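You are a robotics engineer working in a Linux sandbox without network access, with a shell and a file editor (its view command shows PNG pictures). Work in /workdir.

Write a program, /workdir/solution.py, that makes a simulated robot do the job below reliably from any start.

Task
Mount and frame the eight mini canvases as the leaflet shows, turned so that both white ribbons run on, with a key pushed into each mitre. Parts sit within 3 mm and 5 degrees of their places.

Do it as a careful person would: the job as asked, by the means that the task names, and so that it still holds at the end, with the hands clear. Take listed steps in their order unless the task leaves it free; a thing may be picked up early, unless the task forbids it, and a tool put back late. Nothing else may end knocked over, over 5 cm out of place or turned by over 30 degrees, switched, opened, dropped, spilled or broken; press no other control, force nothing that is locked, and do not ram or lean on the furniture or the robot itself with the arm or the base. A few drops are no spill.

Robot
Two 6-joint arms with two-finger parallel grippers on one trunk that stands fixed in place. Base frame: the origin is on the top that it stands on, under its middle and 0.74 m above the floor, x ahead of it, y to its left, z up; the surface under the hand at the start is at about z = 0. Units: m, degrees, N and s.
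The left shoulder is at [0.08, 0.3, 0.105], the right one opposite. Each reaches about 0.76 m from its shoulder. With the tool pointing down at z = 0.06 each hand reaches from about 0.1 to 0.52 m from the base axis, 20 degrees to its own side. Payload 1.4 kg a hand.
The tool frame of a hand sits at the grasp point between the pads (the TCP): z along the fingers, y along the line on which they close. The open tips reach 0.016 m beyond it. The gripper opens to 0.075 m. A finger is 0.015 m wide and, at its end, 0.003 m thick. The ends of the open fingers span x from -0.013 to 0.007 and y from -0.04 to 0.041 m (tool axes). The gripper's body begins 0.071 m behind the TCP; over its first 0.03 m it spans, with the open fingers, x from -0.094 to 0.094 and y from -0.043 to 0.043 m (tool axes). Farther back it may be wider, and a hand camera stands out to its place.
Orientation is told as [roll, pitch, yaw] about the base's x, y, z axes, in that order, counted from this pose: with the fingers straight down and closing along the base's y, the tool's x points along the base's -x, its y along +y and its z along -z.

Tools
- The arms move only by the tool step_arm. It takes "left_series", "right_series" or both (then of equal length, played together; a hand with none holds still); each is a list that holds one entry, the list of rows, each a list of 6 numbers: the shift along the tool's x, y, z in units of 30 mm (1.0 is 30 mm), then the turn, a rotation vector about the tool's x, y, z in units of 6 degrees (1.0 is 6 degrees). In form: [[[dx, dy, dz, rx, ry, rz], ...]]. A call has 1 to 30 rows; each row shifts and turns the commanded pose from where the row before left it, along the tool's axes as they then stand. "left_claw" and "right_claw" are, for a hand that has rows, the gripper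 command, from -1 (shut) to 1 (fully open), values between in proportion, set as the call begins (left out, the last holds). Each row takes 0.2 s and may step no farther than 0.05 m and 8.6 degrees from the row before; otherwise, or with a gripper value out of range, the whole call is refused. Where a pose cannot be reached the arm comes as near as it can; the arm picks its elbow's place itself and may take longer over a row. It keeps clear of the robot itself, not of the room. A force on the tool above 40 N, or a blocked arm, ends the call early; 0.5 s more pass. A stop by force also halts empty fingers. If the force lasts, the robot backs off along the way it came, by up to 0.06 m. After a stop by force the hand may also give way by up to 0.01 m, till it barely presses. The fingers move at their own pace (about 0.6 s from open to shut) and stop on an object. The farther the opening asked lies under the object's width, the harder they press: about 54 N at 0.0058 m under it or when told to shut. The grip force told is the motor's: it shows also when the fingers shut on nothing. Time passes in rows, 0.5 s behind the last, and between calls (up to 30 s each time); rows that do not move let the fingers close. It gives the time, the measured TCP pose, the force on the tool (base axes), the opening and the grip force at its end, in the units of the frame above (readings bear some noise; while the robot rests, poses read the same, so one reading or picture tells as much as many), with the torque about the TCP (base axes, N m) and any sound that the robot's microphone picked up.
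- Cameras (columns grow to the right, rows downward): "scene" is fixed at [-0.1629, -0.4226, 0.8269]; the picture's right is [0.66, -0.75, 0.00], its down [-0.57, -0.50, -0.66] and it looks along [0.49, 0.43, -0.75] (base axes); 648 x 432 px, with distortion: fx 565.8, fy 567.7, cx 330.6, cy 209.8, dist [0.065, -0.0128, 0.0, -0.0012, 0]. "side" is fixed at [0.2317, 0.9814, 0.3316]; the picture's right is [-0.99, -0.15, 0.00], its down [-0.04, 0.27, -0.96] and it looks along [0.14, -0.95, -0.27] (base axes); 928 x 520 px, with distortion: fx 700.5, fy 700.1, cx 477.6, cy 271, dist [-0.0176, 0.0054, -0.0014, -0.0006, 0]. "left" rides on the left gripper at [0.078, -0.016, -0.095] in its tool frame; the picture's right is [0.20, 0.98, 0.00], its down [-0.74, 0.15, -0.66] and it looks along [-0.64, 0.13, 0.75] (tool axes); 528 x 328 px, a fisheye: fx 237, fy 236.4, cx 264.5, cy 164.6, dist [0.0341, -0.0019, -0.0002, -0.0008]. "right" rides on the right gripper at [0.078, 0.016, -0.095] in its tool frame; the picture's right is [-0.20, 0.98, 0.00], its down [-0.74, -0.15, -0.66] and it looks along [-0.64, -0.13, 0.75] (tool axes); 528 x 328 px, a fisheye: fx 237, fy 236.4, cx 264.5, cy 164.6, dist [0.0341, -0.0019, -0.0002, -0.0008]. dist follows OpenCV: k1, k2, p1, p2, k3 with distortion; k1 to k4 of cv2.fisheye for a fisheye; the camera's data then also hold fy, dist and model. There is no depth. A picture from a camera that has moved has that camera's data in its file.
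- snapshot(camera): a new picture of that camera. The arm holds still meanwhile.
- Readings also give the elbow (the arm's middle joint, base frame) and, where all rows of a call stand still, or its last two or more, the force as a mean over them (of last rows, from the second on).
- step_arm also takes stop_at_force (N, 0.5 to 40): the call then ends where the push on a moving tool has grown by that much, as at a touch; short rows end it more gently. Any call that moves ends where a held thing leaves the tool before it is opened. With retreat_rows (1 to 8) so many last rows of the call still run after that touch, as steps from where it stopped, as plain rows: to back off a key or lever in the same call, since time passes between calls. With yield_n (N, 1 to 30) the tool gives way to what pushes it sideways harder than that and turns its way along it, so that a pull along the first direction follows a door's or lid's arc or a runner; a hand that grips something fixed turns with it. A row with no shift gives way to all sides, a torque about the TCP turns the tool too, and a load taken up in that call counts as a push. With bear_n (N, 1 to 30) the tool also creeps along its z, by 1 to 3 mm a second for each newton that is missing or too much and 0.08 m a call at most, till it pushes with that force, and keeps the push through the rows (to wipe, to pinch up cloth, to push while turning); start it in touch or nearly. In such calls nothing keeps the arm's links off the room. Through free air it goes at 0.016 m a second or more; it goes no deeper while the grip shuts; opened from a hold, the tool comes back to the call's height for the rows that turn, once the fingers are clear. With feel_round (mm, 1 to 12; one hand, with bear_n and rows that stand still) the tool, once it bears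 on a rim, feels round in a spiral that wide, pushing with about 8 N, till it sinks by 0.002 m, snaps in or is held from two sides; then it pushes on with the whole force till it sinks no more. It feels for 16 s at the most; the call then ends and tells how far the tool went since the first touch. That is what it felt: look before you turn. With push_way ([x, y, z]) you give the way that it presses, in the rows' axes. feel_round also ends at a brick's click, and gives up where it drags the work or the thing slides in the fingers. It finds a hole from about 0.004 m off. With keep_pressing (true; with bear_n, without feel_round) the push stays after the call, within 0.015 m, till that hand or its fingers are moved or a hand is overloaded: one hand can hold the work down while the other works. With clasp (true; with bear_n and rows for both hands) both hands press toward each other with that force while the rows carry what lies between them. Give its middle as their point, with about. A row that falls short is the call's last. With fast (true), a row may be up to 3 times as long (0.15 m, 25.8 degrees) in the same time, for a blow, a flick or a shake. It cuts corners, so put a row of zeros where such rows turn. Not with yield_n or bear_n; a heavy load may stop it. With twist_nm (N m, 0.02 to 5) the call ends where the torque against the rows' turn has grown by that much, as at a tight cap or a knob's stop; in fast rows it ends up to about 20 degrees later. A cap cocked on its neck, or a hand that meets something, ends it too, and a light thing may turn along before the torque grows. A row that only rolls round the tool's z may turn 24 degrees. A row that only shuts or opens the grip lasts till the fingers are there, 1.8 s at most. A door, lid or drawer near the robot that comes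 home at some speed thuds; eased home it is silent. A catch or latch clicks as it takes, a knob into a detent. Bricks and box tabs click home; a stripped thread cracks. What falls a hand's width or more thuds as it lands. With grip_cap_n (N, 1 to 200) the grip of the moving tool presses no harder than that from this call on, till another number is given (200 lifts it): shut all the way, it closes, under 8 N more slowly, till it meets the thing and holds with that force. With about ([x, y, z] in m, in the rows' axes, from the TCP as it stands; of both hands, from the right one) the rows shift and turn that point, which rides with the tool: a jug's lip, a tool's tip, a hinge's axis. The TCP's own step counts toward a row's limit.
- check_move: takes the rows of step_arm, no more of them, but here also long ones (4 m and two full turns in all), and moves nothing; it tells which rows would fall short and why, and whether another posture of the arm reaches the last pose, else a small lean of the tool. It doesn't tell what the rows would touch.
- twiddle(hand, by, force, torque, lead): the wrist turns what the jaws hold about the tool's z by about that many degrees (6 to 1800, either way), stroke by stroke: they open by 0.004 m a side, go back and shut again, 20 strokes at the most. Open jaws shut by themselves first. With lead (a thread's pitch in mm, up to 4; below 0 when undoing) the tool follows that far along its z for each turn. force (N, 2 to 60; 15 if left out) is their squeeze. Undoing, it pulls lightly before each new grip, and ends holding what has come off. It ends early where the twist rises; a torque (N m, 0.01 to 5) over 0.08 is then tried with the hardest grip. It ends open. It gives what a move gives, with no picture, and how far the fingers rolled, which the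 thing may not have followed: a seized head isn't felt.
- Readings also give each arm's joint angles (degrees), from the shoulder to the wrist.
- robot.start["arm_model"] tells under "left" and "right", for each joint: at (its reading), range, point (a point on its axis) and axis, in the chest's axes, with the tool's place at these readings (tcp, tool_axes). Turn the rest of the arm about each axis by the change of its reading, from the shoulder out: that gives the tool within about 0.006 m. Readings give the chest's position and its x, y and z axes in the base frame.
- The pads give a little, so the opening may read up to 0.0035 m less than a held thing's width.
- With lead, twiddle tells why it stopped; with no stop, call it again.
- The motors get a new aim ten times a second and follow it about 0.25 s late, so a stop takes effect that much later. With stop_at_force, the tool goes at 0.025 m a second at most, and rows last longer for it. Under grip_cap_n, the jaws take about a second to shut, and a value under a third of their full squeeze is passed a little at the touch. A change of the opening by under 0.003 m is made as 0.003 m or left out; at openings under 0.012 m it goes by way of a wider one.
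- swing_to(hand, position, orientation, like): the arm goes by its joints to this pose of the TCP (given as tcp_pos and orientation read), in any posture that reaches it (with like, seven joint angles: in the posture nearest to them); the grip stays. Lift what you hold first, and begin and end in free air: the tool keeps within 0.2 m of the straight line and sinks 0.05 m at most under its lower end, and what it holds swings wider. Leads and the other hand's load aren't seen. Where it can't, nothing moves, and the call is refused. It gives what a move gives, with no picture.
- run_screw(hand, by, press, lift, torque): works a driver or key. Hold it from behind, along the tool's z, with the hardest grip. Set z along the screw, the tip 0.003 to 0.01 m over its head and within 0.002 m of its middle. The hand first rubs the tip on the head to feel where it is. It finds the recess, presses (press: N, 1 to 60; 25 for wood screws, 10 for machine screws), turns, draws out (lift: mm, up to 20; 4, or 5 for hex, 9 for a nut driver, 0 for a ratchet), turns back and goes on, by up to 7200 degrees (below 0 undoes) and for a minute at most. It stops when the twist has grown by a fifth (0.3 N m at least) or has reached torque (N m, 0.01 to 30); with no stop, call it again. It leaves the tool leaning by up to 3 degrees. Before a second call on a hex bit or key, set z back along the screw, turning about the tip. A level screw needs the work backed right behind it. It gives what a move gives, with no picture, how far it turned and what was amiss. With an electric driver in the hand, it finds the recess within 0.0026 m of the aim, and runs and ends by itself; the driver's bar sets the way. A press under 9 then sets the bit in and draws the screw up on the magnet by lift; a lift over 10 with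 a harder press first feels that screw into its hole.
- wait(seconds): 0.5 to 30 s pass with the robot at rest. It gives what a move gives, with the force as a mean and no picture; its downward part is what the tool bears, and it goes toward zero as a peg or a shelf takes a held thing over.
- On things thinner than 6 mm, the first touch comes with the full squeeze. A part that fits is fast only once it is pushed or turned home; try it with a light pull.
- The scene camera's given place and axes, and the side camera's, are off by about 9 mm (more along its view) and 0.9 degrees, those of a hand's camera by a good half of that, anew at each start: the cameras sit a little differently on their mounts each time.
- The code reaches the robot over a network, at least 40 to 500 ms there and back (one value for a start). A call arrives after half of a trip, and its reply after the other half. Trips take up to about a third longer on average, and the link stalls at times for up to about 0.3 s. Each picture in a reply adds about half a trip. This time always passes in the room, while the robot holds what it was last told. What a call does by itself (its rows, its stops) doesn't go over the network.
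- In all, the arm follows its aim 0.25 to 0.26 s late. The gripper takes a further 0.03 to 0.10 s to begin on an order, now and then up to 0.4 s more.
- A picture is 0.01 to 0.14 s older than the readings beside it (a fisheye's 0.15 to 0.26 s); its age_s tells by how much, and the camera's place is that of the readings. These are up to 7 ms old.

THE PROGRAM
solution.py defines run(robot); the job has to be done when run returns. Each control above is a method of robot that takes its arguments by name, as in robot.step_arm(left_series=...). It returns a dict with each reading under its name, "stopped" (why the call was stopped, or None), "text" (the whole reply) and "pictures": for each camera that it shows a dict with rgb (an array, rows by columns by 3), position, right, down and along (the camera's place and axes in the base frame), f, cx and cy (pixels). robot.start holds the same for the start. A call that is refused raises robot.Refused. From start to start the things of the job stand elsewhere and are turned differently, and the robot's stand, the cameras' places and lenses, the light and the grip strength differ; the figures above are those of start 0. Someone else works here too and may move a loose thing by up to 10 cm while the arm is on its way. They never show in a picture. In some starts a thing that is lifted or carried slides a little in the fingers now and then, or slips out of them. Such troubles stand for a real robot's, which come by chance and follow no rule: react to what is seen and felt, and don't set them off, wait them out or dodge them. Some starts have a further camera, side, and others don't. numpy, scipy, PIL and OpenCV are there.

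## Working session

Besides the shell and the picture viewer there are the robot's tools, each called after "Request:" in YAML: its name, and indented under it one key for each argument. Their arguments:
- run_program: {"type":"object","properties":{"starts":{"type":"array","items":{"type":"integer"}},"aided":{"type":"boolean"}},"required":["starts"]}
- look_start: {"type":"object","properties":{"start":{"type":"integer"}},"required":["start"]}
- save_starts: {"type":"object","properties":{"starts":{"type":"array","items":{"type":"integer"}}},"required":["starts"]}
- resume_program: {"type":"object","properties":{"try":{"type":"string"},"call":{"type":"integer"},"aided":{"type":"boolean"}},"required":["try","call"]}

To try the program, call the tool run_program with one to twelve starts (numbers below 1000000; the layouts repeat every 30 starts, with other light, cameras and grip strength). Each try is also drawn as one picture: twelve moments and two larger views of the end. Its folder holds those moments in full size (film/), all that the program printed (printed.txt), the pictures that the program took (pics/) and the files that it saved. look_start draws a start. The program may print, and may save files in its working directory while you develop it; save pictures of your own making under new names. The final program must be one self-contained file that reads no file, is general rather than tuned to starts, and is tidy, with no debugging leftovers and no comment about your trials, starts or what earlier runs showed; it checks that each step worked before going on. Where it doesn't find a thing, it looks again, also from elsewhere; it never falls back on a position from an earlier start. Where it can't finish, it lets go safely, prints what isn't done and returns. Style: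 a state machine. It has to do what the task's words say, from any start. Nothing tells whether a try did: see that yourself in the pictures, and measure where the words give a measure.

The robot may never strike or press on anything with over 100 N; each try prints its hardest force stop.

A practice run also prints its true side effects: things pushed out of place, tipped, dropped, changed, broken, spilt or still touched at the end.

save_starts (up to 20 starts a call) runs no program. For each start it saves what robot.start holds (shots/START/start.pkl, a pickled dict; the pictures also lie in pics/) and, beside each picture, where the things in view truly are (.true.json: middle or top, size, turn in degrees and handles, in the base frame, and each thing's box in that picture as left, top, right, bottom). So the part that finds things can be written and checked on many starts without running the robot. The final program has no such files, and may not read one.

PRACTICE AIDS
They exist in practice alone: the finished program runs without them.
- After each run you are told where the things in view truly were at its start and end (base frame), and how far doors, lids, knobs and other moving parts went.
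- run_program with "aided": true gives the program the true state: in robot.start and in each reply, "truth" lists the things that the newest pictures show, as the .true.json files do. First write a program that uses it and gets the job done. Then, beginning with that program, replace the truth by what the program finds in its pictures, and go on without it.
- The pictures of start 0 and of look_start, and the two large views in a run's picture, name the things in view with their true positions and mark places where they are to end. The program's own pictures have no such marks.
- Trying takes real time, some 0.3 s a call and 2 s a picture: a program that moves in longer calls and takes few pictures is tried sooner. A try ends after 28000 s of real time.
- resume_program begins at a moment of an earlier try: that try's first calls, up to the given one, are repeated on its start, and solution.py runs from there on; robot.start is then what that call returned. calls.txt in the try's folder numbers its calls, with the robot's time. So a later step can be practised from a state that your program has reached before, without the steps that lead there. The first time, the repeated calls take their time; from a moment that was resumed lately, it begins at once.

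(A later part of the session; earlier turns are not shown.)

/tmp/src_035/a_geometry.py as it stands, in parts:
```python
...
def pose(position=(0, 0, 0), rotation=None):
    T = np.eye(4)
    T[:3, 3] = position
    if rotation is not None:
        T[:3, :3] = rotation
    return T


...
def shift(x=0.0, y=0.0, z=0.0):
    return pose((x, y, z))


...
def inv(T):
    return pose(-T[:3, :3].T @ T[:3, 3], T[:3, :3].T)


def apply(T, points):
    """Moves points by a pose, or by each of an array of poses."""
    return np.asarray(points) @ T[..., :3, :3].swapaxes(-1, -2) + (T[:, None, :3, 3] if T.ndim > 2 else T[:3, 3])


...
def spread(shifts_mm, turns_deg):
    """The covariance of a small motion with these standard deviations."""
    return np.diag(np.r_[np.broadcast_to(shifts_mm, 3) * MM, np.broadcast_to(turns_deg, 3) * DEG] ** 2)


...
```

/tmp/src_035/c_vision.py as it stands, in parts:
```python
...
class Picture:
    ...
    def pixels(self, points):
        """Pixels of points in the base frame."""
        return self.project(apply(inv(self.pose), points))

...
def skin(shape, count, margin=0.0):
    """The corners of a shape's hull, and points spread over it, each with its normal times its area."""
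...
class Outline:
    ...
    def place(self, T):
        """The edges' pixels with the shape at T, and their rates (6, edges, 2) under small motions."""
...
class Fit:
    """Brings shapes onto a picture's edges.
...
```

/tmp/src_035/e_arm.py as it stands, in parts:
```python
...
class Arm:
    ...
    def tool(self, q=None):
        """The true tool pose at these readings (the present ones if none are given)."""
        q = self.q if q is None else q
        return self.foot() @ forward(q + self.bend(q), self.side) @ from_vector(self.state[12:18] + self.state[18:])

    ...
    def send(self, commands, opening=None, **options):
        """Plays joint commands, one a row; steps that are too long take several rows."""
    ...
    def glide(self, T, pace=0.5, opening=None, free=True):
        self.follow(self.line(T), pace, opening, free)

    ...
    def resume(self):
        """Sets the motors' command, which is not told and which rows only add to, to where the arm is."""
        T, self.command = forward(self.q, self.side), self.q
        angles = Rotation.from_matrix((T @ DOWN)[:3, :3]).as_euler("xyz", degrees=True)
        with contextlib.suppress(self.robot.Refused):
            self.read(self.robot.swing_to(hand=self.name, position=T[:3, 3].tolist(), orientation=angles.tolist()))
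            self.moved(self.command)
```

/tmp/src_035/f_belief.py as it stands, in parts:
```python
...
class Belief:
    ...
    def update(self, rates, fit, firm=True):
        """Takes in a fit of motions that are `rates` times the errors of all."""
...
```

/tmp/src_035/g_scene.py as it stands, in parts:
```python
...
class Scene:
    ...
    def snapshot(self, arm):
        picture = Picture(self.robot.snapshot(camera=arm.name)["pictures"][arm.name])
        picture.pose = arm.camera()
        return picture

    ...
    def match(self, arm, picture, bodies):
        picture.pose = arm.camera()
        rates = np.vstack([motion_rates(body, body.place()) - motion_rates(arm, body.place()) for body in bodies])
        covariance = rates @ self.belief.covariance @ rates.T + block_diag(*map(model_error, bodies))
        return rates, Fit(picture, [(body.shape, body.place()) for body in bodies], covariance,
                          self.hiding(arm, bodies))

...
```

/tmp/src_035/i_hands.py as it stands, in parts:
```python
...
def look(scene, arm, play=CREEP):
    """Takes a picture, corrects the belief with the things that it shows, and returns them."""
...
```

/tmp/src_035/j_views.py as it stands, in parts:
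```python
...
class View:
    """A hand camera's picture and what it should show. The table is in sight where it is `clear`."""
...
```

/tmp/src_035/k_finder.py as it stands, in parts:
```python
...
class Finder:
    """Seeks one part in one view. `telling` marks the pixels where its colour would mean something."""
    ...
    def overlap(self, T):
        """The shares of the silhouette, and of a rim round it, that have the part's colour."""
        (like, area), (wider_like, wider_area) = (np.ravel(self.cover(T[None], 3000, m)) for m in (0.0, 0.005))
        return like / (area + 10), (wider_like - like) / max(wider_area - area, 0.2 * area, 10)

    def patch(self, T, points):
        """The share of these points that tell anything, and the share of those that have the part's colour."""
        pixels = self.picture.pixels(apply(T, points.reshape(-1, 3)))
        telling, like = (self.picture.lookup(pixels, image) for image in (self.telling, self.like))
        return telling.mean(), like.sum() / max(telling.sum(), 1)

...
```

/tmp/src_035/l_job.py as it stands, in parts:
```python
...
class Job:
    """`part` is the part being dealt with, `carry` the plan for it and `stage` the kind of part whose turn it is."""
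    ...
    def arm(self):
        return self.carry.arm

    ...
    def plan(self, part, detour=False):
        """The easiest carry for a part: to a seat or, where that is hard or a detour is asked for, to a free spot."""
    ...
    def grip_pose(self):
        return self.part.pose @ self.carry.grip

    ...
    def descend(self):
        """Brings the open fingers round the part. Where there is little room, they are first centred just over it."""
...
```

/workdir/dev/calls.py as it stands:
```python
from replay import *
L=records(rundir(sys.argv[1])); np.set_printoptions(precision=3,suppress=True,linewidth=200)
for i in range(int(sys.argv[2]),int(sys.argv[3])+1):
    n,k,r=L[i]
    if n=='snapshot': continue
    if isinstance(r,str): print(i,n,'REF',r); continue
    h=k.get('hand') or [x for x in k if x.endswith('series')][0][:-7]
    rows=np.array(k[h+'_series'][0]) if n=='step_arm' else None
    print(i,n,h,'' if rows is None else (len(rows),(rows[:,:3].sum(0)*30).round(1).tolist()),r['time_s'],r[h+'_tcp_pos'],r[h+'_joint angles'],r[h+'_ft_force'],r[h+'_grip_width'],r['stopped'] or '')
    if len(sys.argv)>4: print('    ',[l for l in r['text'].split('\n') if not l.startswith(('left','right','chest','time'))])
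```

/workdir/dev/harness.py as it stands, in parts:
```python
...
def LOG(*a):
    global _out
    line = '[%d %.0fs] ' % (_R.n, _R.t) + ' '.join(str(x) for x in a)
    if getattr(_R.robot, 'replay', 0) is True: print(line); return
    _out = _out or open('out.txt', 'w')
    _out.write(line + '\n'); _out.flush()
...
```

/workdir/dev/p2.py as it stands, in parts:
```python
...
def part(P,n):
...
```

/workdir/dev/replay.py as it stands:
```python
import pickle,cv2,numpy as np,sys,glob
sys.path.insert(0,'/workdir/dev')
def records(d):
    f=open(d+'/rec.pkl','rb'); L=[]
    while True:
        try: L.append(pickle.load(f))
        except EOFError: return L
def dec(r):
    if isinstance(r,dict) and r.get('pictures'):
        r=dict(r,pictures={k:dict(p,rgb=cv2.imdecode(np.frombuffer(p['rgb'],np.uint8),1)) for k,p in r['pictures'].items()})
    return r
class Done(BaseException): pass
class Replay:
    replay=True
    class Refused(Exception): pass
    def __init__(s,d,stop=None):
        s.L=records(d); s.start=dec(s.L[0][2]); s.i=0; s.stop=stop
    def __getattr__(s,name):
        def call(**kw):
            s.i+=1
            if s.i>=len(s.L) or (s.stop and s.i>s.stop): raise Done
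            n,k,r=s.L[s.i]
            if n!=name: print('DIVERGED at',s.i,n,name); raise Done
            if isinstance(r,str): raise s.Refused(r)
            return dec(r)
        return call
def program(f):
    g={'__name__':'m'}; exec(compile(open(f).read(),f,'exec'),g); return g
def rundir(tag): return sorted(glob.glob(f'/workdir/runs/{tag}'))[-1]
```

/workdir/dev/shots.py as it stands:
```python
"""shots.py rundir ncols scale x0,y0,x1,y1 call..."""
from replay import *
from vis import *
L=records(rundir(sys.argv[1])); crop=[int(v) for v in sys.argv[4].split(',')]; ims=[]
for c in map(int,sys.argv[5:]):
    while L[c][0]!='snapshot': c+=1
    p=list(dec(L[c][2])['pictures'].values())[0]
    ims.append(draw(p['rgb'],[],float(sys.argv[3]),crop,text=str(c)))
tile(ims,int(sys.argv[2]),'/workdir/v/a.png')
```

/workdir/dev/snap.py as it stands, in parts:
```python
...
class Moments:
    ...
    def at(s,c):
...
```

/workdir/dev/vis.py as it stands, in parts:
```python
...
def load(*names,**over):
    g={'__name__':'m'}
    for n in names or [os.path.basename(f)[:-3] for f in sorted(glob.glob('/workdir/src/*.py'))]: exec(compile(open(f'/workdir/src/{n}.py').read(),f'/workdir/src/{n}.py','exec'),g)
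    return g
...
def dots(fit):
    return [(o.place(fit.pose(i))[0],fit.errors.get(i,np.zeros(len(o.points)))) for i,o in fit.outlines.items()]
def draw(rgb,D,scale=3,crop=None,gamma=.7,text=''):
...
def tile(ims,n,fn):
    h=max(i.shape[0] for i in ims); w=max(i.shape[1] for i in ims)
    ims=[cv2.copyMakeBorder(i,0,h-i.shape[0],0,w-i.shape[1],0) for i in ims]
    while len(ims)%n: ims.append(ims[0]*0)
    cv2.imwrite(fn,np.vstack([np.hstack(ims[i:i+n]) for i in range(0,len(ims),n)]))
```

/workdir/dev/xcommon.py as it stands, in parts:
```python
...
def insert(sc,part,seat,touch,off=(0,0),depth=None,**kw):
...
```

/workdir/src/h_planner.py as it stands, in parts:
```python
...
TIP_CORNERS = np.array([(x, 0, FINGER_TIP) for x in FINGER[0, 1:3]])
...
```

```bash
cd /workdir; cut -c1-190 runs/036_start277/out.txt | head -40; cd dev; python calls.py 036_start277 1 40 | cut -c1-220; python shots.py 036_start277 3 3 170,80,370,220 2 4 6 8 12 14
```

```text
[0 0s] choose -> approach key (0.646 -0.659 -0.000 y-57 t0) right cost 3.37 pitch 52 STAGE (0.239 -0.536 0.003 y-77 t0) sb0 
[3 866s] approach -> choose [ -0.30  -0.50 -50.18   0.44  -0.07   0.48] 
[3 866s]    LOST key False
[3 866s] choose -> search  
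[5 873s] search -> search missing key 
[7 878s] search -> search missing key 
[9 884s] search -> search missing key 
[11 888s] search -> search missing key 
[13 894s] search -> search missing key 
[15 901s] search -> search missing key 
[17 905s] search -> search missing key 
[19 912s]    found key (0.647 -0.659 0.000 y-57 t0) fallen roll 0
[19 912s] search -> search missing  
[19 912s] choose -> approach key (0.647 -0.659 0.000 y-57 t0) right cost 3.67 pitch 52 STAGE (0.239 -0.536 0.003 y-77 t0) sb4 
[22 920s] approach -> descend [  1.31   1.64 -48.99  -0.07   0.29   0.43] 
[24 924s] descend -> grip [ 0.35  0.06  0.31  0.22 -0.10  0.24] 
[28 932s] grip -> choose 0.0381 
[28 932s] choose -> approach key (0.646 -0.658 -0.000 y-56 t0) right cost 3.37 pitch 52 STAGE (0.147 -0.594 0.003 y-89 t0) sb5 
[31 936s] approach -> choose [ -0.75 -15.83 -52.76 -14.04   3.30 -11.17] 
[31 936s] choose -> approach key (0.649 -0.665 -0.000 y-75 t0) right cost 4.16 pitch 52 STAGE (0.340 -0.088 0.003 y-11 t0) sb6 
[34 940s] approach -> descend [ -2.67  -0.91 -50.74  -0.09  -0.24  -0.22] 
[40 948s] descend -> grip [-2.08  1.86  0.08 -0.18 -0.53  0.16] 
[44 956s] grip -> choose 0.0425 
[44 956s]    LOST key False
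[44 956s] choose -> search  
[46 962s]    found key (0.649 -0.671 0.000 y-78 t0) fallen roll 0
[46 962s] search -> search missing  
[46 962s]    LOST key False
[46 962s] choose -> search  
[48 965s]    found key (0.650 -0.670 0.000 y100 t0) fallen roll 0
[48 965s] search -> search missing  
[48 965s]    LOST key False
[48 965s] choose -> search  
[50 969s]    found key (0.650 -0.671 0.000 y101 t0) fallen roll 0
[50 969s] search -> search missing  
[50 969s]    LOST key False
[50 969s] choose -> search  
[52 974s]    found key (0.650 -0.671 0.000 y-80 t0) fallen roll 0
[52 974s] search -> search missing  
[52 974s]    LOST key False
1 swing_to right  865.2 [0.6003, -0.633, 0.0511] [-32.3, 52.7, 0.0, 56.4, 21.9, 91.0, 13.6] [0.6, 0.6, 0.4] 0.0377 
2 step_arm right (3, [-13.3, 9.4, -15.5]) 866.5 [0.598, -0.6271, 0.0499] [-31.8, 51.2, 0.0, 59.4, 20.4, 91.8, 13.9] [6.8, -4.6, 0.0] 0.0377 
4 step_arm right (23, [118.5, -215.6, -207.2]) 872.6 [0.3129, -0.5223, 0.1243] [-65.8, 17.4, 0.0, 100.6, 69.7, 49.7, 71.3] [0.5, -4.0, 0.2] 0.0118 
6 step_arm right (13, [140.9, 126.0, 80.7]) 877.8 [0.5079, -0.4926, 0.1613] [-37.3, 42.7, 0.0, 47.5, 81.5, 61.4, 90.5] [-4.6, 3.7, -2.5] 0.0118 
8 step_arm right (17, [375.1, -208.4, 184.8]) 883.9 [0.4002, -0.0666, 0.1518] [14.4, 17.7, 0.0, 94.6, 54.3, 49.4, 87.5] [4.1, -0.6, 1.1] 0.0118 
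10 step_arm right (9, [-157.4, 18.6, -42.9]) 887.8 [0.4651, -0.1979, 0.1314] [1.1, 35.6, 0.0, 61.6, 84.0, 70.9, 73.3] [-5.0, 1.2, -2.7] 0.0118 
12 step_arm right (21, [-577.2, -7.8, -277.0]) 894.4 [0.1842, -0.7035, 0.1577] [-89.0, 18.5, 0.0, 86.3, 57.7, 61.1, 76.0] [0.9, -5.2, 1.1] 0.0118 
14 step_arm right (27, [675.1, -199.3, 398.8]) 901.4 [0.206, -0.0662, 0.1188] [32.4, 18.6, 0.0, 100.3, 84.0, 58.1, 56.1] [3.7, 0.9, -0.1] 0.0118 
16 step_arm right (10, [136.7, 185.5, 18.0]) 905.4 [0.1643, 0.1389, 0.1786] [62.1, 16.3, 0.0, 86.9, 51.1, 63.7, 92.9] [1.1, 0.2, -2.3] 0.0118 
18 step_arm right (27, [-846.3, 171.4, -307.5]) 912.4 [0.4643, -0.5766, 0.156] [-48.4, 31.7, 0.0, 68.9, 59.2, 61.1, 85.1] [-3.0, 5.1, -1.2] 0.0118 
20 swing_to right  916.3 [0.4646, -0.5761, 0.1562] [-48.3, 31.7, 0.0, 68.9, 59.2, 61.1, 85.0] [-0.3, -0.8, 0.5] 0.0118 
21 step_arm right (17, [-32.9, 49.1, 182.0]) 920.4 [0.5993, -0.6258, 0.046] [-31.8, 51.8, 0.0, 58.9, 20.7, 91.2, 13.6] [-5.9, 2.5, -0.6] 0.0377 
23 step_arm right (13, [5.8, -6.8, 47.7]) 924.0 [0.6299, -0.6505, 0.0166] [-32.2, 67.5, 0.0, 35.9, 27.8, 91.1, 13.1] [-6.9, 4.5, -0.4] 0.0377 
25 step_arm right (3, [-12.1, 4.5, -8.7]) 925.9 [0.6304, -0.6496, 0.0179] [-32.1, 67.2, 0.0, 36.5, 27.4, 91.2, 13.2] [-2.2, 1.2, 0.2] 0.0189 
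26 step_arm right (3, [-0.7, 1.2, -0.9]) 927.1 [0.6307, -0.6498, 0.0181] [-32.1, 67.2, 0.0, 36.3, 27.4, 91.2, 13.2] [-2.1, 1.9, -0.2] 0.0 
27 step_arm right (3, [-0.4, 0.1, 0.1]) 928.4 [0.6306, -0.6495, 0.0182] [-32.1, 67.1, 0.0, 36.6, 27.2, 91.2, 13.2] [-0.8, 0.4, 0.0] 0.0381 
28 step_arm right (14, [-17.0, 5.9, -63.2]) 931.8 [0.5988, -0.6267, 0.0483] [-31.8, 51.4, 0.0, 59.7, 19.9, 91.3, 13.2] [6.1, -4.1, -1.1] 0.0381 
29 swing_to right  934.6 [0.5985, -0.6268, 0.0472] [-31.8, 51.5, 0.0, 59.5, 20.0, 91.3, 13.3] [0.6, 0.8, -0.5] 0.0381 
30 step_arm right (3, [7.5, -2.8, 6.4]) 935.8 [0.5981, -0.628, 0.0468] [-32.0, 51.6, 0.0, 59.4, 20.1, 90.9, 13.2] [-3.6, 2.7, 0.4] 0.0381 
32 swing_to right  938.8 [0.5981, -0.6279, 0.0471] [-32.0, 51.5, 0.0, 59.5, 20.0, 91.0, 13.0] [0.2, 0.2, -1.1] 0.0381 
33 step_arm right (3, [5.6, 1.0, 11.6]) 940.1 [0.603, -0.6317, 0.049] [-31.4, 53.4, 0.0, 55.5, 22.2, 94.2, 15.4] [-8.0, 3.7, -0.2] 0.0422 
35 step_arm right (9, [0.5, -1.3, 30.6]) 942.8 [0.6218, -0.6455, 0.0283] [-31.6, 62.9, 0.0, 42.2, 26.4, 94.1, 15.6] [-7.4, 4.5, -0.3] 0.0422 
37 step_arm right (10, [-1.4, -0.5, 19.5]) 945.6 [0.6359, -0.6556, 0.0229] [-31.8, 71.7, 0.0, 26.7, 32.2, 93.6, 15.3] [-5.0, 3.0, -0.1] 0.0422 
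39 step_arm right (5, [0.3, -3.1, 2.5]) 947.6 [0.6375, -0.6572, 0.0175] [-32.1, 75.1, 0.0, 20.7, 35.0, 92.6, 14.7] [1.0, -0.8, 0.4] 0.0422 
```

View /workdir/v/a.png

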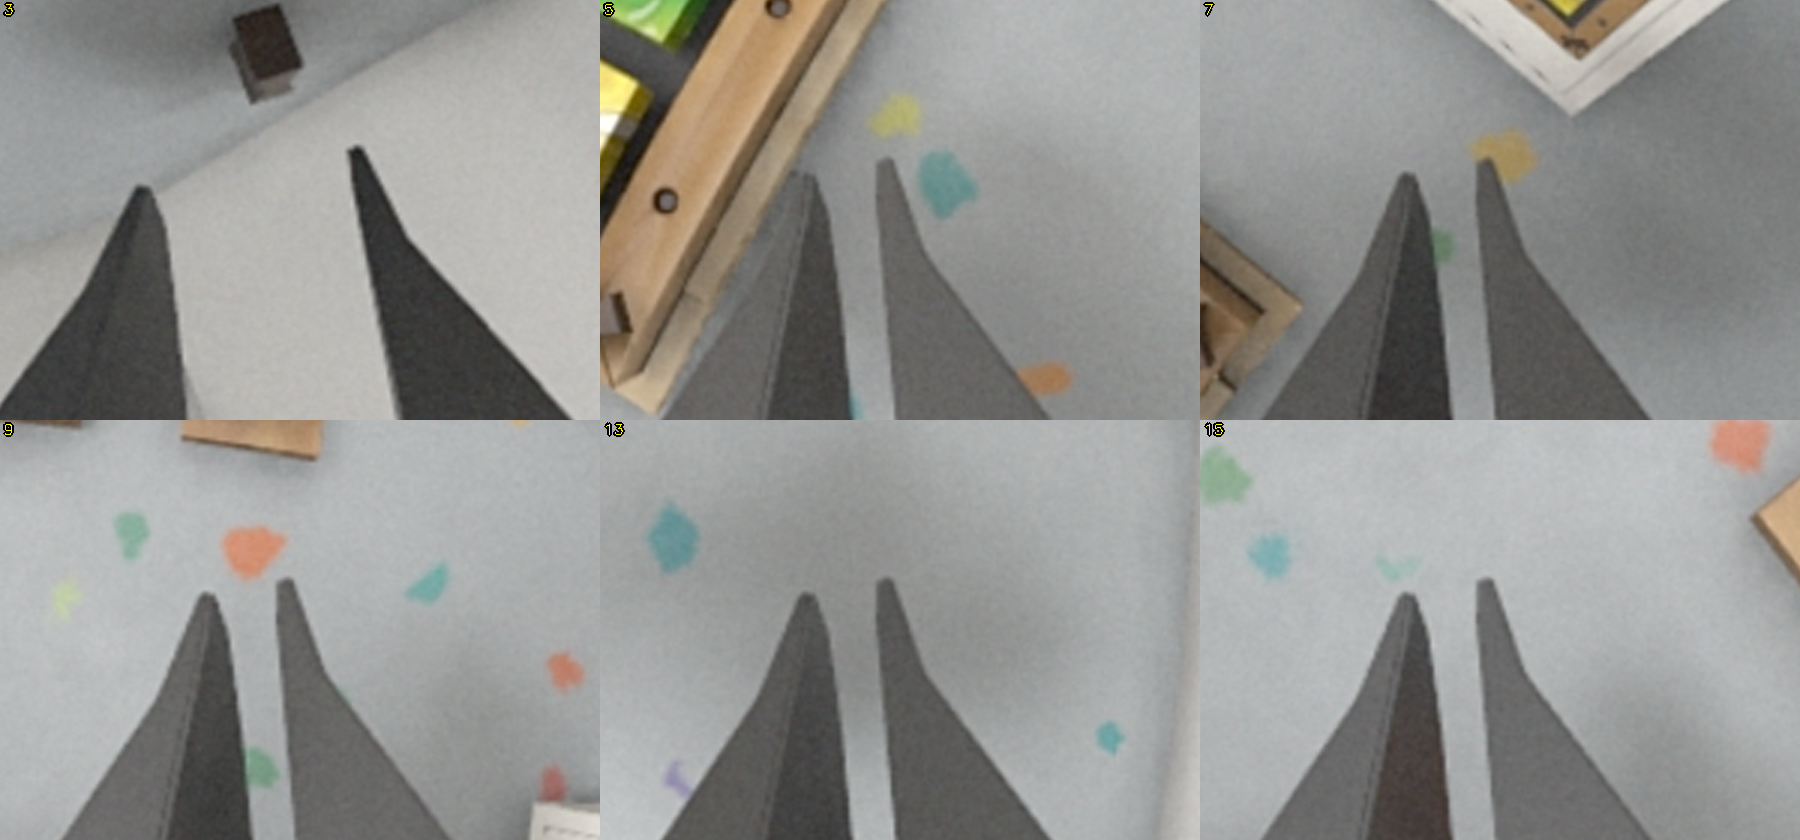

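```bash
cd /workdir/dev; export OMP_NUM_THREADS=1 OPENBLAS_NUM_THREADS=1; python snap.py 036_start277; cat > /tmp/t4.py <<'EOF'
import sys; sys.path.insert(0,'/workdir/dev')
from snap import *
from vis import *
g=load(); globals().update(g)
ims=[]
for tag,c in (('035_start277',512),('036_start277',24),('036_start277',40)):
    M=Moments(g,tag); sc,arm,pic,part,st=M.at(c)
    _,fit=sc.match(arm,pic,[part]); loose=Fit(pic,fit.bodies,fit.covariance+spread(8,3),fit.others)
    G=st['grip']; print(tag,c,'grip yaw',np.degrees(np.arctan2(-G[0,1],G[1,1])).round(),'tips in key axes',(apply(G,TIP_CORNERS)*1e3).round(1).tolist())
    for f in (fit,loose): print('   seen tips in key axes',(apply(inv(f.pose())@arm.tool(),TIP_CORNERS)*1e3).round(1).tolist(),f.shares)
    u=pic.pixels(apply(part.place(),[(0,0,.008)]))[0]; x0,y0=int(u[0]-50),int(u[1]-40)
    ims.append(draw(pic.rgb,dots(fit),6,(x0,y0,x0+100,y0+80),text=str(c)))
tile(ims,3,'/workdir/v/a.png')
EOF
python /tmp/t4.py
```

```text
036_start277 24
035_start277 512 grip yaw 15.0 tips in key axes [[-5.9, -1.6, 8.9], [1.4, -1.4, 17.6]]
   seen tips in key axes [[-6.3, -1.6, 9.1], [1.1, -1.4, 17.8]] [0.94285714]
   seen tips in key axes [[-7.7, -1.8, 9.3], [-0.4, -1.6, 18.0]] [0.94285714]
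036_start277 24 grip yaw 15.0 tips in key axes [[-9.8, -2.6, 8.9], [-2.4, -2.4, 17.6]]
   seen tips in key axes [[-9.8, -2.5, 8.5], [-2.4, -2.3, 17.2]] [0.91666667]
   seen tips in key axes [[-10.3, -2.6, 8.5], [-2.9, -2.4, 17.2]] [0.8974359]
036_start277 40 grip yaw 30.0 tips in key axes [[-8.8, -5.1, 8.9], [-1.7, -3.0, 17.6]]
   seen tips in key axes [[-7.9, -2.8, 10.8], [-0.9, -0.8, 19.5]] [0.95]
   seen tips in key axes [[-8.6, -3.1, 10.9], [-1.6, -1.1, 19.7]] [0.95121951]
```

View /workdir/v/a.png

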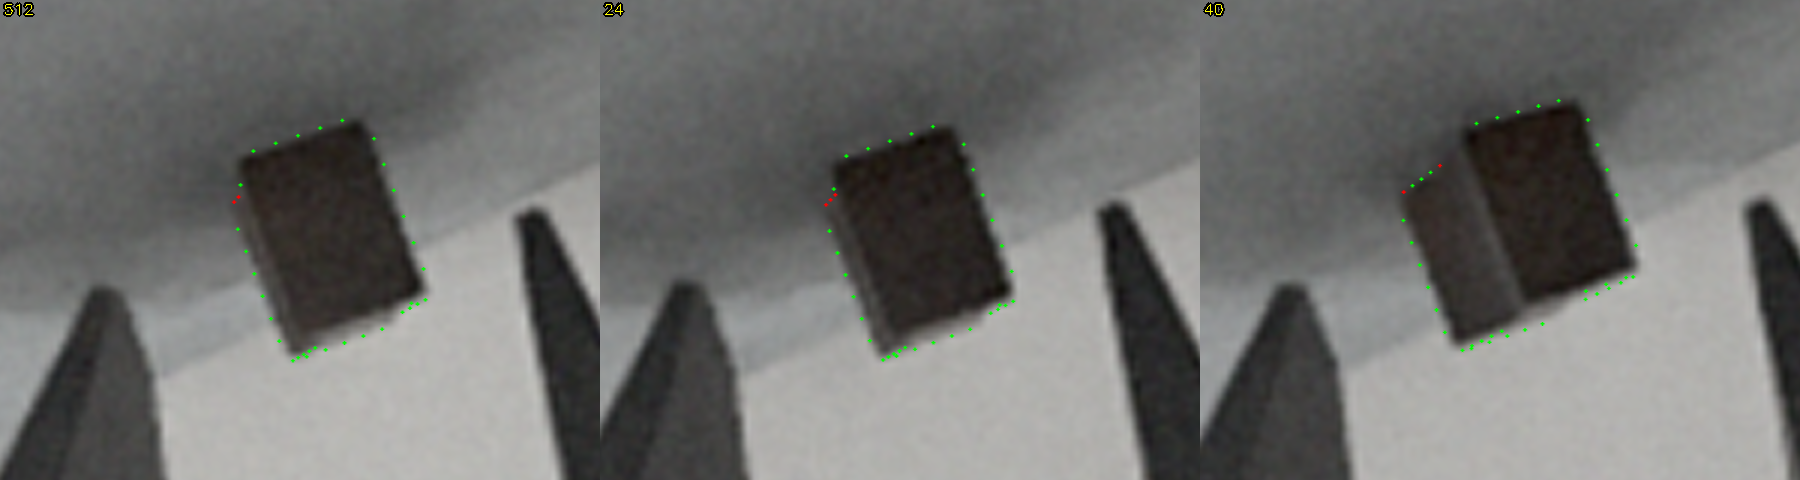

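```bash
cd /workdir/dev; export OMP_NUM_THREADS=1 OPENBLAS_NUM_THREADS=1; cat > /tmp/ex.py <<'EOF'
def _go(j):
    sc=j.scene; arm=sc.arms[1]; p=j.part; j.carry=j.plan(p)
    arm.resume(); arm.glide(j.grip_pose()@shift(z=-.03),.4); look(sc,arm)
    j.descend(); LOG('tips',(apply(inv(p.pose)@arm.tool(),TIP_CORNERS)*1e3).round(1).tolist())
    for o in (.030,.024,.020,.016,.012,.008):
        with contextlib.suppress(Interrupted): arm.send([arm.q]*3,o,grip_cap_n=12)
        sc.snapshot(arm); LOG(o,arm.opening,arm.squeeze)
    return None
Job.experiment=_go
EOF
python resume.py 035_start277 510 experiment /tmp/ex.py
```

```text
/workdir/runs/035_start277 ['take_in', 'approach'] 347089
```

Request:
resume_program:
  try: "035_start277"
  call: 510

```text
start 277: the program ran to its end; ended at 889 s after 21 calls; force stops 0; side effects: none; picture: runs/037_start277/film.png
truly, at the start (base frame, m): long frame bar middle [0.474, -0.306, 0.01], turned -90.0 degrees; long frame bar middle [0.517, -0.325, 0.01], turned 90.0 degrees; short frame bar middle [0.159, -0.365, 0.01], turned 86.0 degrees; short frame bar middle [0.338, -0.546, 0.01], turned 3.0 degrees; bow-tie key middle [0.508, -0.084, 0.009], turned 164.0 degrees; bow-tie key middle [0.095, -0.438, 0.009], turned -78.0 degrees; bow-tie key middle [0.422, -0.109, 0.009], turned 24.0 degrees; bow-tie key middle [0.611, -0.619, 0.009], turned -56.0 degrees; purple mini canvas middle [0.483, -0.74, 0.008], turned -1.0 degrees; blue mini canvas middle [0.391, -0.031, 0.008], turned 34.0 degrees; teal mini canvas middle [0.495, -0.573, 0.008], turned 24.0 degrees; green mini canvas middle [0.125, -0.154, 0.008], turned 25.0 degrees; pink mini canvas middle [0.574, -0.05, 0.008], turned -117.0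 degrees; red mini canvas middle [0.447, -0.657, 0.008], turned 28.0 degrees; orange mini canvas middle [0.258, -0.067, 0.008], turned 113.0 degrees; yellow mini canvas middle [0.177, -0.627, 0.008], turned -110.0 degrees
truly, at the end (base frame, m): long frame bar middle [0.237, -0.325, 0.024], turned 90.0 degrees; long frame bar middle [0.402, -0.325, 0.024], turned -90.0 degrees; short frame bar middle [0.32, -0.473, 0.024], turned -180.0 degrees; short frame bar middle [0.32, -0.177, 0.024], turned 0.0 degrees; bow-tie key middle [0.399, -0.469, 0.033], turned 46.0 degrees; bow-tie key middle [0.24, -0.181, 0.033], turned 45.0 degrees; bow-tie key middle [0.24, -0.469, 0.033], turned -45.0 degrees; bow-tie key middle [0.642, -0.665, 0.009], turned -56.0 degrees; purple mini canvas middle [0.352, -0.227, 0.03], turned -90.0 degrees; blue mini canvas middle [0.352, -0.292, 0.03], turned -90.0 degrees; teal mini canvas middle [0.352, -0.358, 0.03], turned -90.0 degrees; green mini canvas middle [0.352, -0.422, 0.03], turned -90.0 degrees; pink mini canvas middle [0.288, -0.228, 0.03], turned -90.0 degrees; red mini canvas middle [0.288, -0.293, 0.03], turned -90.0 degrees; orange mini canvas middle [0.287, -0.357, 0.03], turned -90.0 degrees; yellow mini canvas middle [0.288, -0.422, 0.03], turned -90.0 degrees
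Not done: key
```

```bash
cd /workdir; cut -c1-190 runs/037_start277/out.txt | head -40; cd dev; python calls.py 037_start277 1 21 | cut -c1-220; python shots.py 037_start277 4 4 210,100,320,190 6 8 10 12 14 16 18 20
```

```text
[8 875s] descend -> search [ -0.01  -0.12 -48.40   0.27  -0.11  -0.03] 
[8 875s] tips [[-44.5, -18.2, 38.8], [-37.2, -17.9, 47.5]]
[10 876s] 0.03 0.0311 0.1
[12 878s] 0.024 0.0252 0.2
[14 879s] 0.02 0.0211 0.0
[16 881s] 0.016 0.017 0.0
[18 882s] 0.012 0.0129 0.1
[20 884s] 0.008 0.0081 0.1
1 swing_to right  865.2 [0.6006, -0.6328, 0.051] [-32.3, 52.8, 0.0, 56.4, 21.9, 91.0, 13.6] [0.8, -0.7, 0.0] 0.0377 
2 step_arm right (5, [17.8, 2.7, 28.3]) 866.8 [0.6098, -0.6344, 0.0329] [-31.9, 57.0, 0.0, 52.1, 22.6, 91.5, 13.6] [-7.0, 3.5, -0.4] 0.0377 
4 step_arm right (10, [-0.2, -3.1, 29.1]) 869.6 [0.6299, -0.6494, 0.0155] [-32.2, 67.2, 0.0, 36.9, 27.1, 90.9, 13.0] [-7.0, 4.1, -0.8] 0.0377 
6 step_arm right (4, [-1.9, 0.5, -0.6]) 871.4 [0.6315, -0.6501, 0.0177] [-32.1, 68.1, 0.0, 34.6, 28.4, 90.8, 13.0] [-8.4, 4.3, -0.6] 0.0377 
8 step_arm right (14, [-31.7, 7.5, -72.7]) 875.1 [0.5998, -0.6281, 0.0479] [-31.9, 52.0, 0.0, 58.5, 20.6, 91.1, 13.0] [6.3, -3.4, -0.1] 0.0377 
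9 step_arm right (3, [19.3, -4.9, 13.5]) 876.3 [0.5995, -0.629, 0.0471] [-32.0, 52.2, 0.0, 58.2, 20.8, 91.1, 13.1] [-0.8, 1.1, -0.2] 0.0311 
11 step_arm right (3, [0.2, -1.0, 0.7]) 877.8 [0.5995, -0.6292, 0.0471] [-32.0, 52.2, 0.0, 58.2, 20.8, 91.1, 13.1] [-1.7, 1.6, -0.7] 0.0252 
13 step_arm right (3, [-0.1, -0.1, 0.1]) 879.4 [0.5995, -0.6293, 0.0472] [-32.0, 52.2, 0.0, 58.1, 20.8, 91.1, 13.1] [-1.4, 0.8, -0.4] 0.0211 
15 step_arm right (3, [-0.2, -0.0, 0.0]) 881.0 [0.5995, -0.6294, 0.0473] [-32.0, 52.2, 0.0, 58.1, 20.8, 91.1, 13.1] [-1.9, 1.1, -0.7] 0.017 
17 step_arm right (3, [-0.1, -0.1, -0.0]) 882.4 [0.5995, -0.6295, 0.0474] [-32.0, 52.2, 0.0, 58.1, 20.8, 91.1, 13.1] [-1.8, 1.5, -0.2] 0.0129 
19 step_arm right (3, [-0.1, -0.1, -0.0]) 883.8 [0.5995, -0.6295, 0.0474] [-32.0, 52.2, 0.0, 58.1, 20.8, 91.1, 13.1] [-2.7, 1.0, 0.3] 0.0081 
21 step_arm right (22, [183.1, 230.1, -439.2]) 889.0 [0.2799, -0.2991, 0.2625] [0.1, -29.6, 0.0, 99.5, 70.1, 89.9, 0.3] [1.7, -1.0, 1.3] 0.0081 
```

View /workdir/v/a.png

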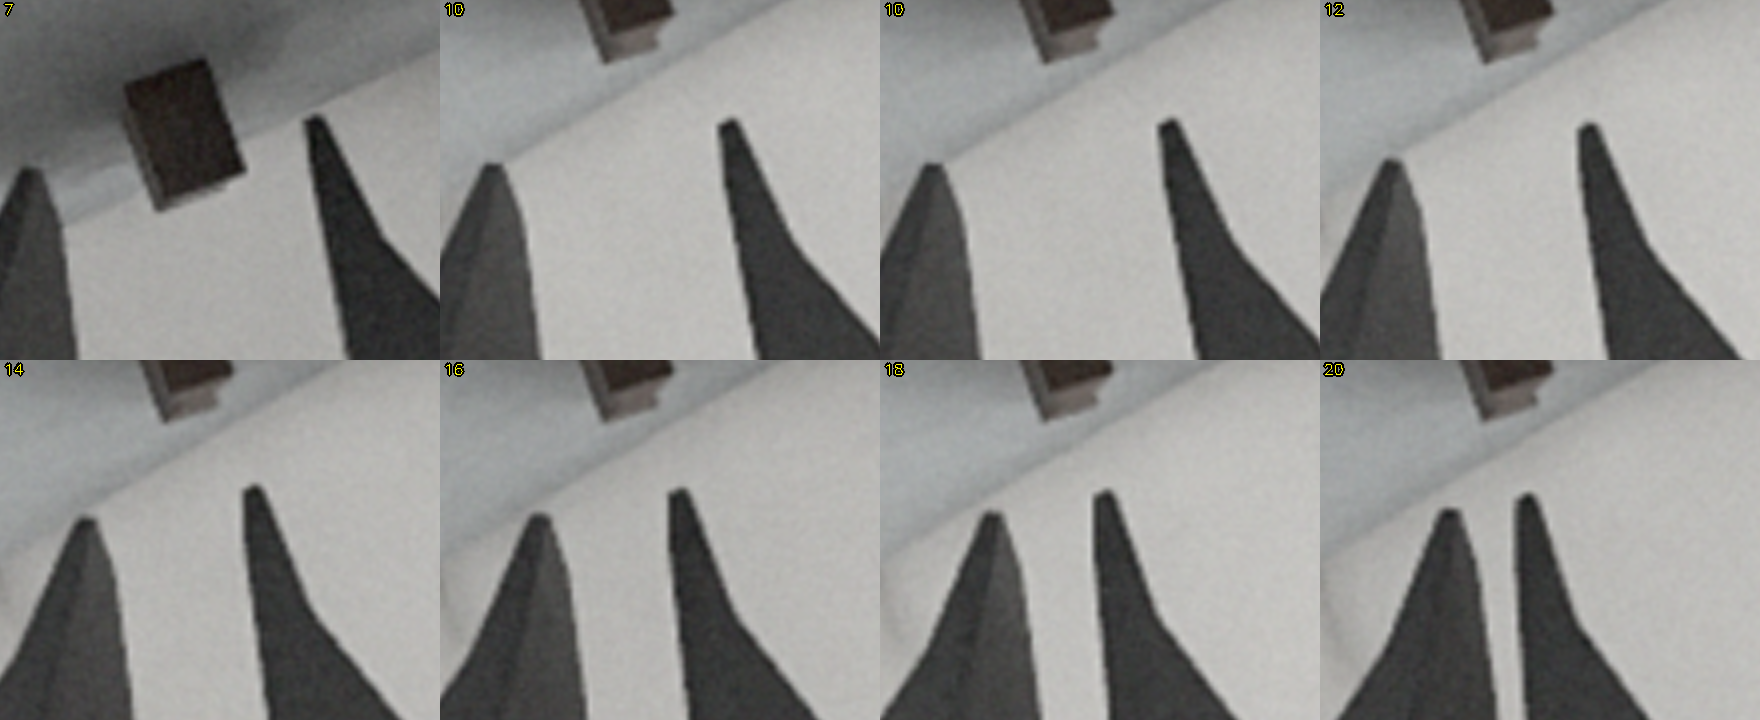

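```bash
cd /workdir/dev; export OMP_NUM_THREADS=1 OPENBLAS_NUM_THREADS=1; cat > /tmp/ex.py <<'EOF'
def _go(j):
    sc=j.scene; arm=sc.arms[1]; p=j.part; j.carry=j.plan(p)
    arm.resume(); arm.glide(j.grip_pose()@shift(z=-.03),.4); look(sc,arm)
    for k in range(2):
        arm.glide(j.grip_pose(),.3,free=False); look(sc,arm)
        f=Finder(View(sc,arm,sc.snapshot(arm)),p); LOG('overlap',f.overlap(p.pose),f.patch(p.pose,skin(p.shape,150)[1]))
        LOG('tips',(apply(inv(p.pose)@arm.tool(),TIP_CORNERS)*1e3).round(1).tolist())
    for o in (.030,.024,.020,.016,.012,.008):
        with contextlib.suppress(Interrupted): arm.send([arm.q]*3,o,grip_cap_n=12)
        sc.snapshot(arm); LOG(o,arm.opening,arm.squeeze)
    return None
Job.experiment=_go
EOF
python resume.py 035_start277 510 experiment /tmp/ex.py
```

```text
/workdir/runs/035_start277 ['take_in', 'approach'] 347285
```

Request:
resume_program:
  try: "035_start277"
  call: 510

```text
start 277: the program ran to its end; ended at 888 s after 22 calls; force stops 0; side effects: none; picture: runs/038_start277/film.png
truly, at the start (base frame, m): long frame bar middle [0.474, -0.306, 0.01], turned -90.0 degrees; long frame bar middle [0.517, -0.325, 0.01], turned 90.0 degrees; short frame bar middle [0.159, -0.365, 0.01], turned 86.0 degrees; short frame bar middle [0.338, -0.546, 0.01], turned 3.0 degrees; bow-tie key middle [0.508, -0.084, 0.009], turned 164.0 degrees; bow-tie key middle [0.095, -0.438, 0.009], turned -78.0 degrees; bow-tie key middle [0.422, -0.109, 0.009], turned 24.0 degrees; bow-tie key middle [0.611, -0.619, 0.009], turned -56.0 degrees; purple mini canvas middle [0.483, -0.74, 0.008], turned -1.0 degrees; blue mini canvas middle [0.391, -0.031, 0.008], turned 34.0 degrees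; teal mini canvas middle [0.495, -0.573, 0.008], turned 24.0 degrees; green mini canvas middle [0.125, -0.154, 0.008], turned 25.0 degrees; pink mini canvas middle [0.574, -0.05, 0.008], turned -117.0 degrees; red mini canvas middle [0.447, -0.657, 0.008], turned 28.0 degrees; orange mini canvas middle [0.258, -0.067, 0.008], turned 113.0 degrees; yellow mini canvas middle [0.177, -0.627, 0.008], turned -110.0 degrees
truly, at the end (base frame, m): long frame bar middle [0.237, -0.325, 0.024], turned 90.0 degrees; long frame bar middle [0.402, -0.325, 0.024], turned -90.0 degrees; short frame bar middle [0.32, -0.473, 0.024], turned -180.0 degrees; short frame bar middle [0.32, -0.177, 0.024], turned 0.0 degrees; bow-tie key middle [0.399, -0.469, 0.033], turned 46.0 degrees; bow-tie key middle [0.24, -0.181, 0.033], turned 45.0 degrees; bow-tie key middle [0.24, -0.469, 0.033], turned -45.0 degrees; bow-tie key middle [0.643, -0.669, 0.009], turned -74.0 degrees; purple mini canvas middle [0.352, -0.227, 0.03], turned -90.0 degrees; blue mini canvas middle [0.352, -0.292, 0.03], turned -90.0 degrees; teal mini canvas middle [0.352, -0.358, 0.03], turned -90.0 degrees; green mini canvas middle [0.352, -0.422, 0.03], turned -90.0 degrees; pink mini canvas middle [0.288, -0.228, 0.03], turned -90.0 degrees; red mini canvas middle [0.288, -0.293, 0.03], turned -90.0 degrees; orange mini canvas middle [0.287, -0.357, 0.03], turned -90.0 degrees; yellow mini canvas middle [0.288, -0.422, 0.03], turned -90.0 degrees
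Not done: key
```

```bash
cd /workdir; cut -c1-190 runs/038_start277/out.txt | head -40; cd dev; python calls.py 038_start277 1 23 | cut -c1-220; python shots.py 038_start277 4 4 210,100,320,190 6 9 11 13 15 17 19 21
```

```text
[6 870s] overlap (np.float64(0.6158077538832623), np.float64(-0.013966832158499492)) (np.float64(0.6133333333333333), np.float64(0.4324602458788001))
[6 870s] tips [[-10.3, -2.5, 7.0], [-2.9, -2.2, 15.7]]
[9 872s] overlap (np.float64(0.6424117956065403), np.float64(-0.012198218342666428)) (np.float64(0.6666666666666666), np.float64(0.5220575714111328))
[9 872s] tips [[-8.9, -1.8, 10.6], [-1.6, -1.6, 19.4]]
[11 874s] 0.03 0.0311 0.0
[13 875s] 0.024 0.0252 0.1
[15 877s] 0.02 0.0211 0.0
[17 879s] 0.016 0.0152 0.1
[19 880s] 0.012 0.0111 0.0
[21 882s] 0.008 0.0081 0.1
1 swing_to right  865.2 [0.6007, -0.6329, 0.0509] [-32.3, 52.7, 0.0, 56.5, 21.8, 91.0, 13.6] [1.1, -0.9, 0.1] 0.0377 
2 step_arm right (5, [17.7, 2.7, 28.2]) 866.8 [0.6092, -0.6345, 0.0323] [-31.9, 56.9, 0.0, 52.5, 22.4, 91.5, 13.6] [-7.0, 3.0, -0.1] 0.0377 
4 step_arm right (13, [-0.5, -3.1, 29.1]) 870.3 [0.6297, -0.6494, 0.0153] [-32.2, 67.6, 0.0, 36.0, 27.8, 90.7, 13.0] [-7.4, 4.6, -0.4] 0.0377 
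7 step_arm right (3, [-28.5, 4.1, -18.6]) 871.9 [0.6316, -0.6499, 0.0199] [-32.1, 67.5, 0.0, 35.5, 27.8, 90.8, 12.9] [-3.4, 2.7, -0.9] 0.0377 
10 step_arm right (3, [11.7, -1.2, 7.8]) 873.6 [0.6311, -0.6491, 0.0196] [-32.1, 67.0, 0.0, 36.5, 27.3, 90.8, 13.0] [1.1, -0.2, -0.4] 0.0311 
12 step_arm right (3, [0.9, 0.2, -0.5]) 875.0 [0.631, -0.6488, 0.0196] [-32.1, 66.9, 0.0, 36.8, 27.1, 90.8, 13.0] [3.1, -1.4, 0.5] 0.0252 
14 step_arm right (3, [0.2, 0.2, -0.1]) 876.8 [0.631, -0.649, 0.0195] [-32.1, 67.0, 0.0, 36.6, 27.3, 90.8, 13.0] [1.3, -0.1, 0.1] 0.0211 
16 step_arm right (3, [-0.0, -0.2, 0.1]) 878.9 [0.631, -0.649, 0.0194] [-32.1, 67.0, 0.0, 36.6, 27.2, 90.8, 13.0] [1.1, -0.9, -0.1] 0.0152 
18 step_arm right (3, [0.0, -0.0, 0.1]) 880.3 [0.631, -0.6491, 0.0194] [-32.1, 67.0, 0.0, 36.5, 27.3, 90.8, 13.0] [1.0, 0.2, -0.1] 0.0111 
20 step_arm right (3, [-0.0, -0.1, -0.0]) 881.8 [0.631, -0.6492, 0.0194] [-32.1, 67.1, 0.0, 36.5, 27.3, 90.8, 13.0] [0.2, 0.0, -0.3] 0.0081 
22 step_arm right (26, [193.0, 230.0, -482.7]) 887.8 [0.279, -0.299, 0.2617] [0.1, -30.2, 0.0, 100.3, 69.6, 89.9, 0.0] [0.4, -1.0, 2.9] 0.0081 Traceback (most recent call last):
  File "/workdir/dev/calls.py", line 4, in <module>
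    n,k,r=L[i]
          ~^^^
IndexError: list index out of range
```

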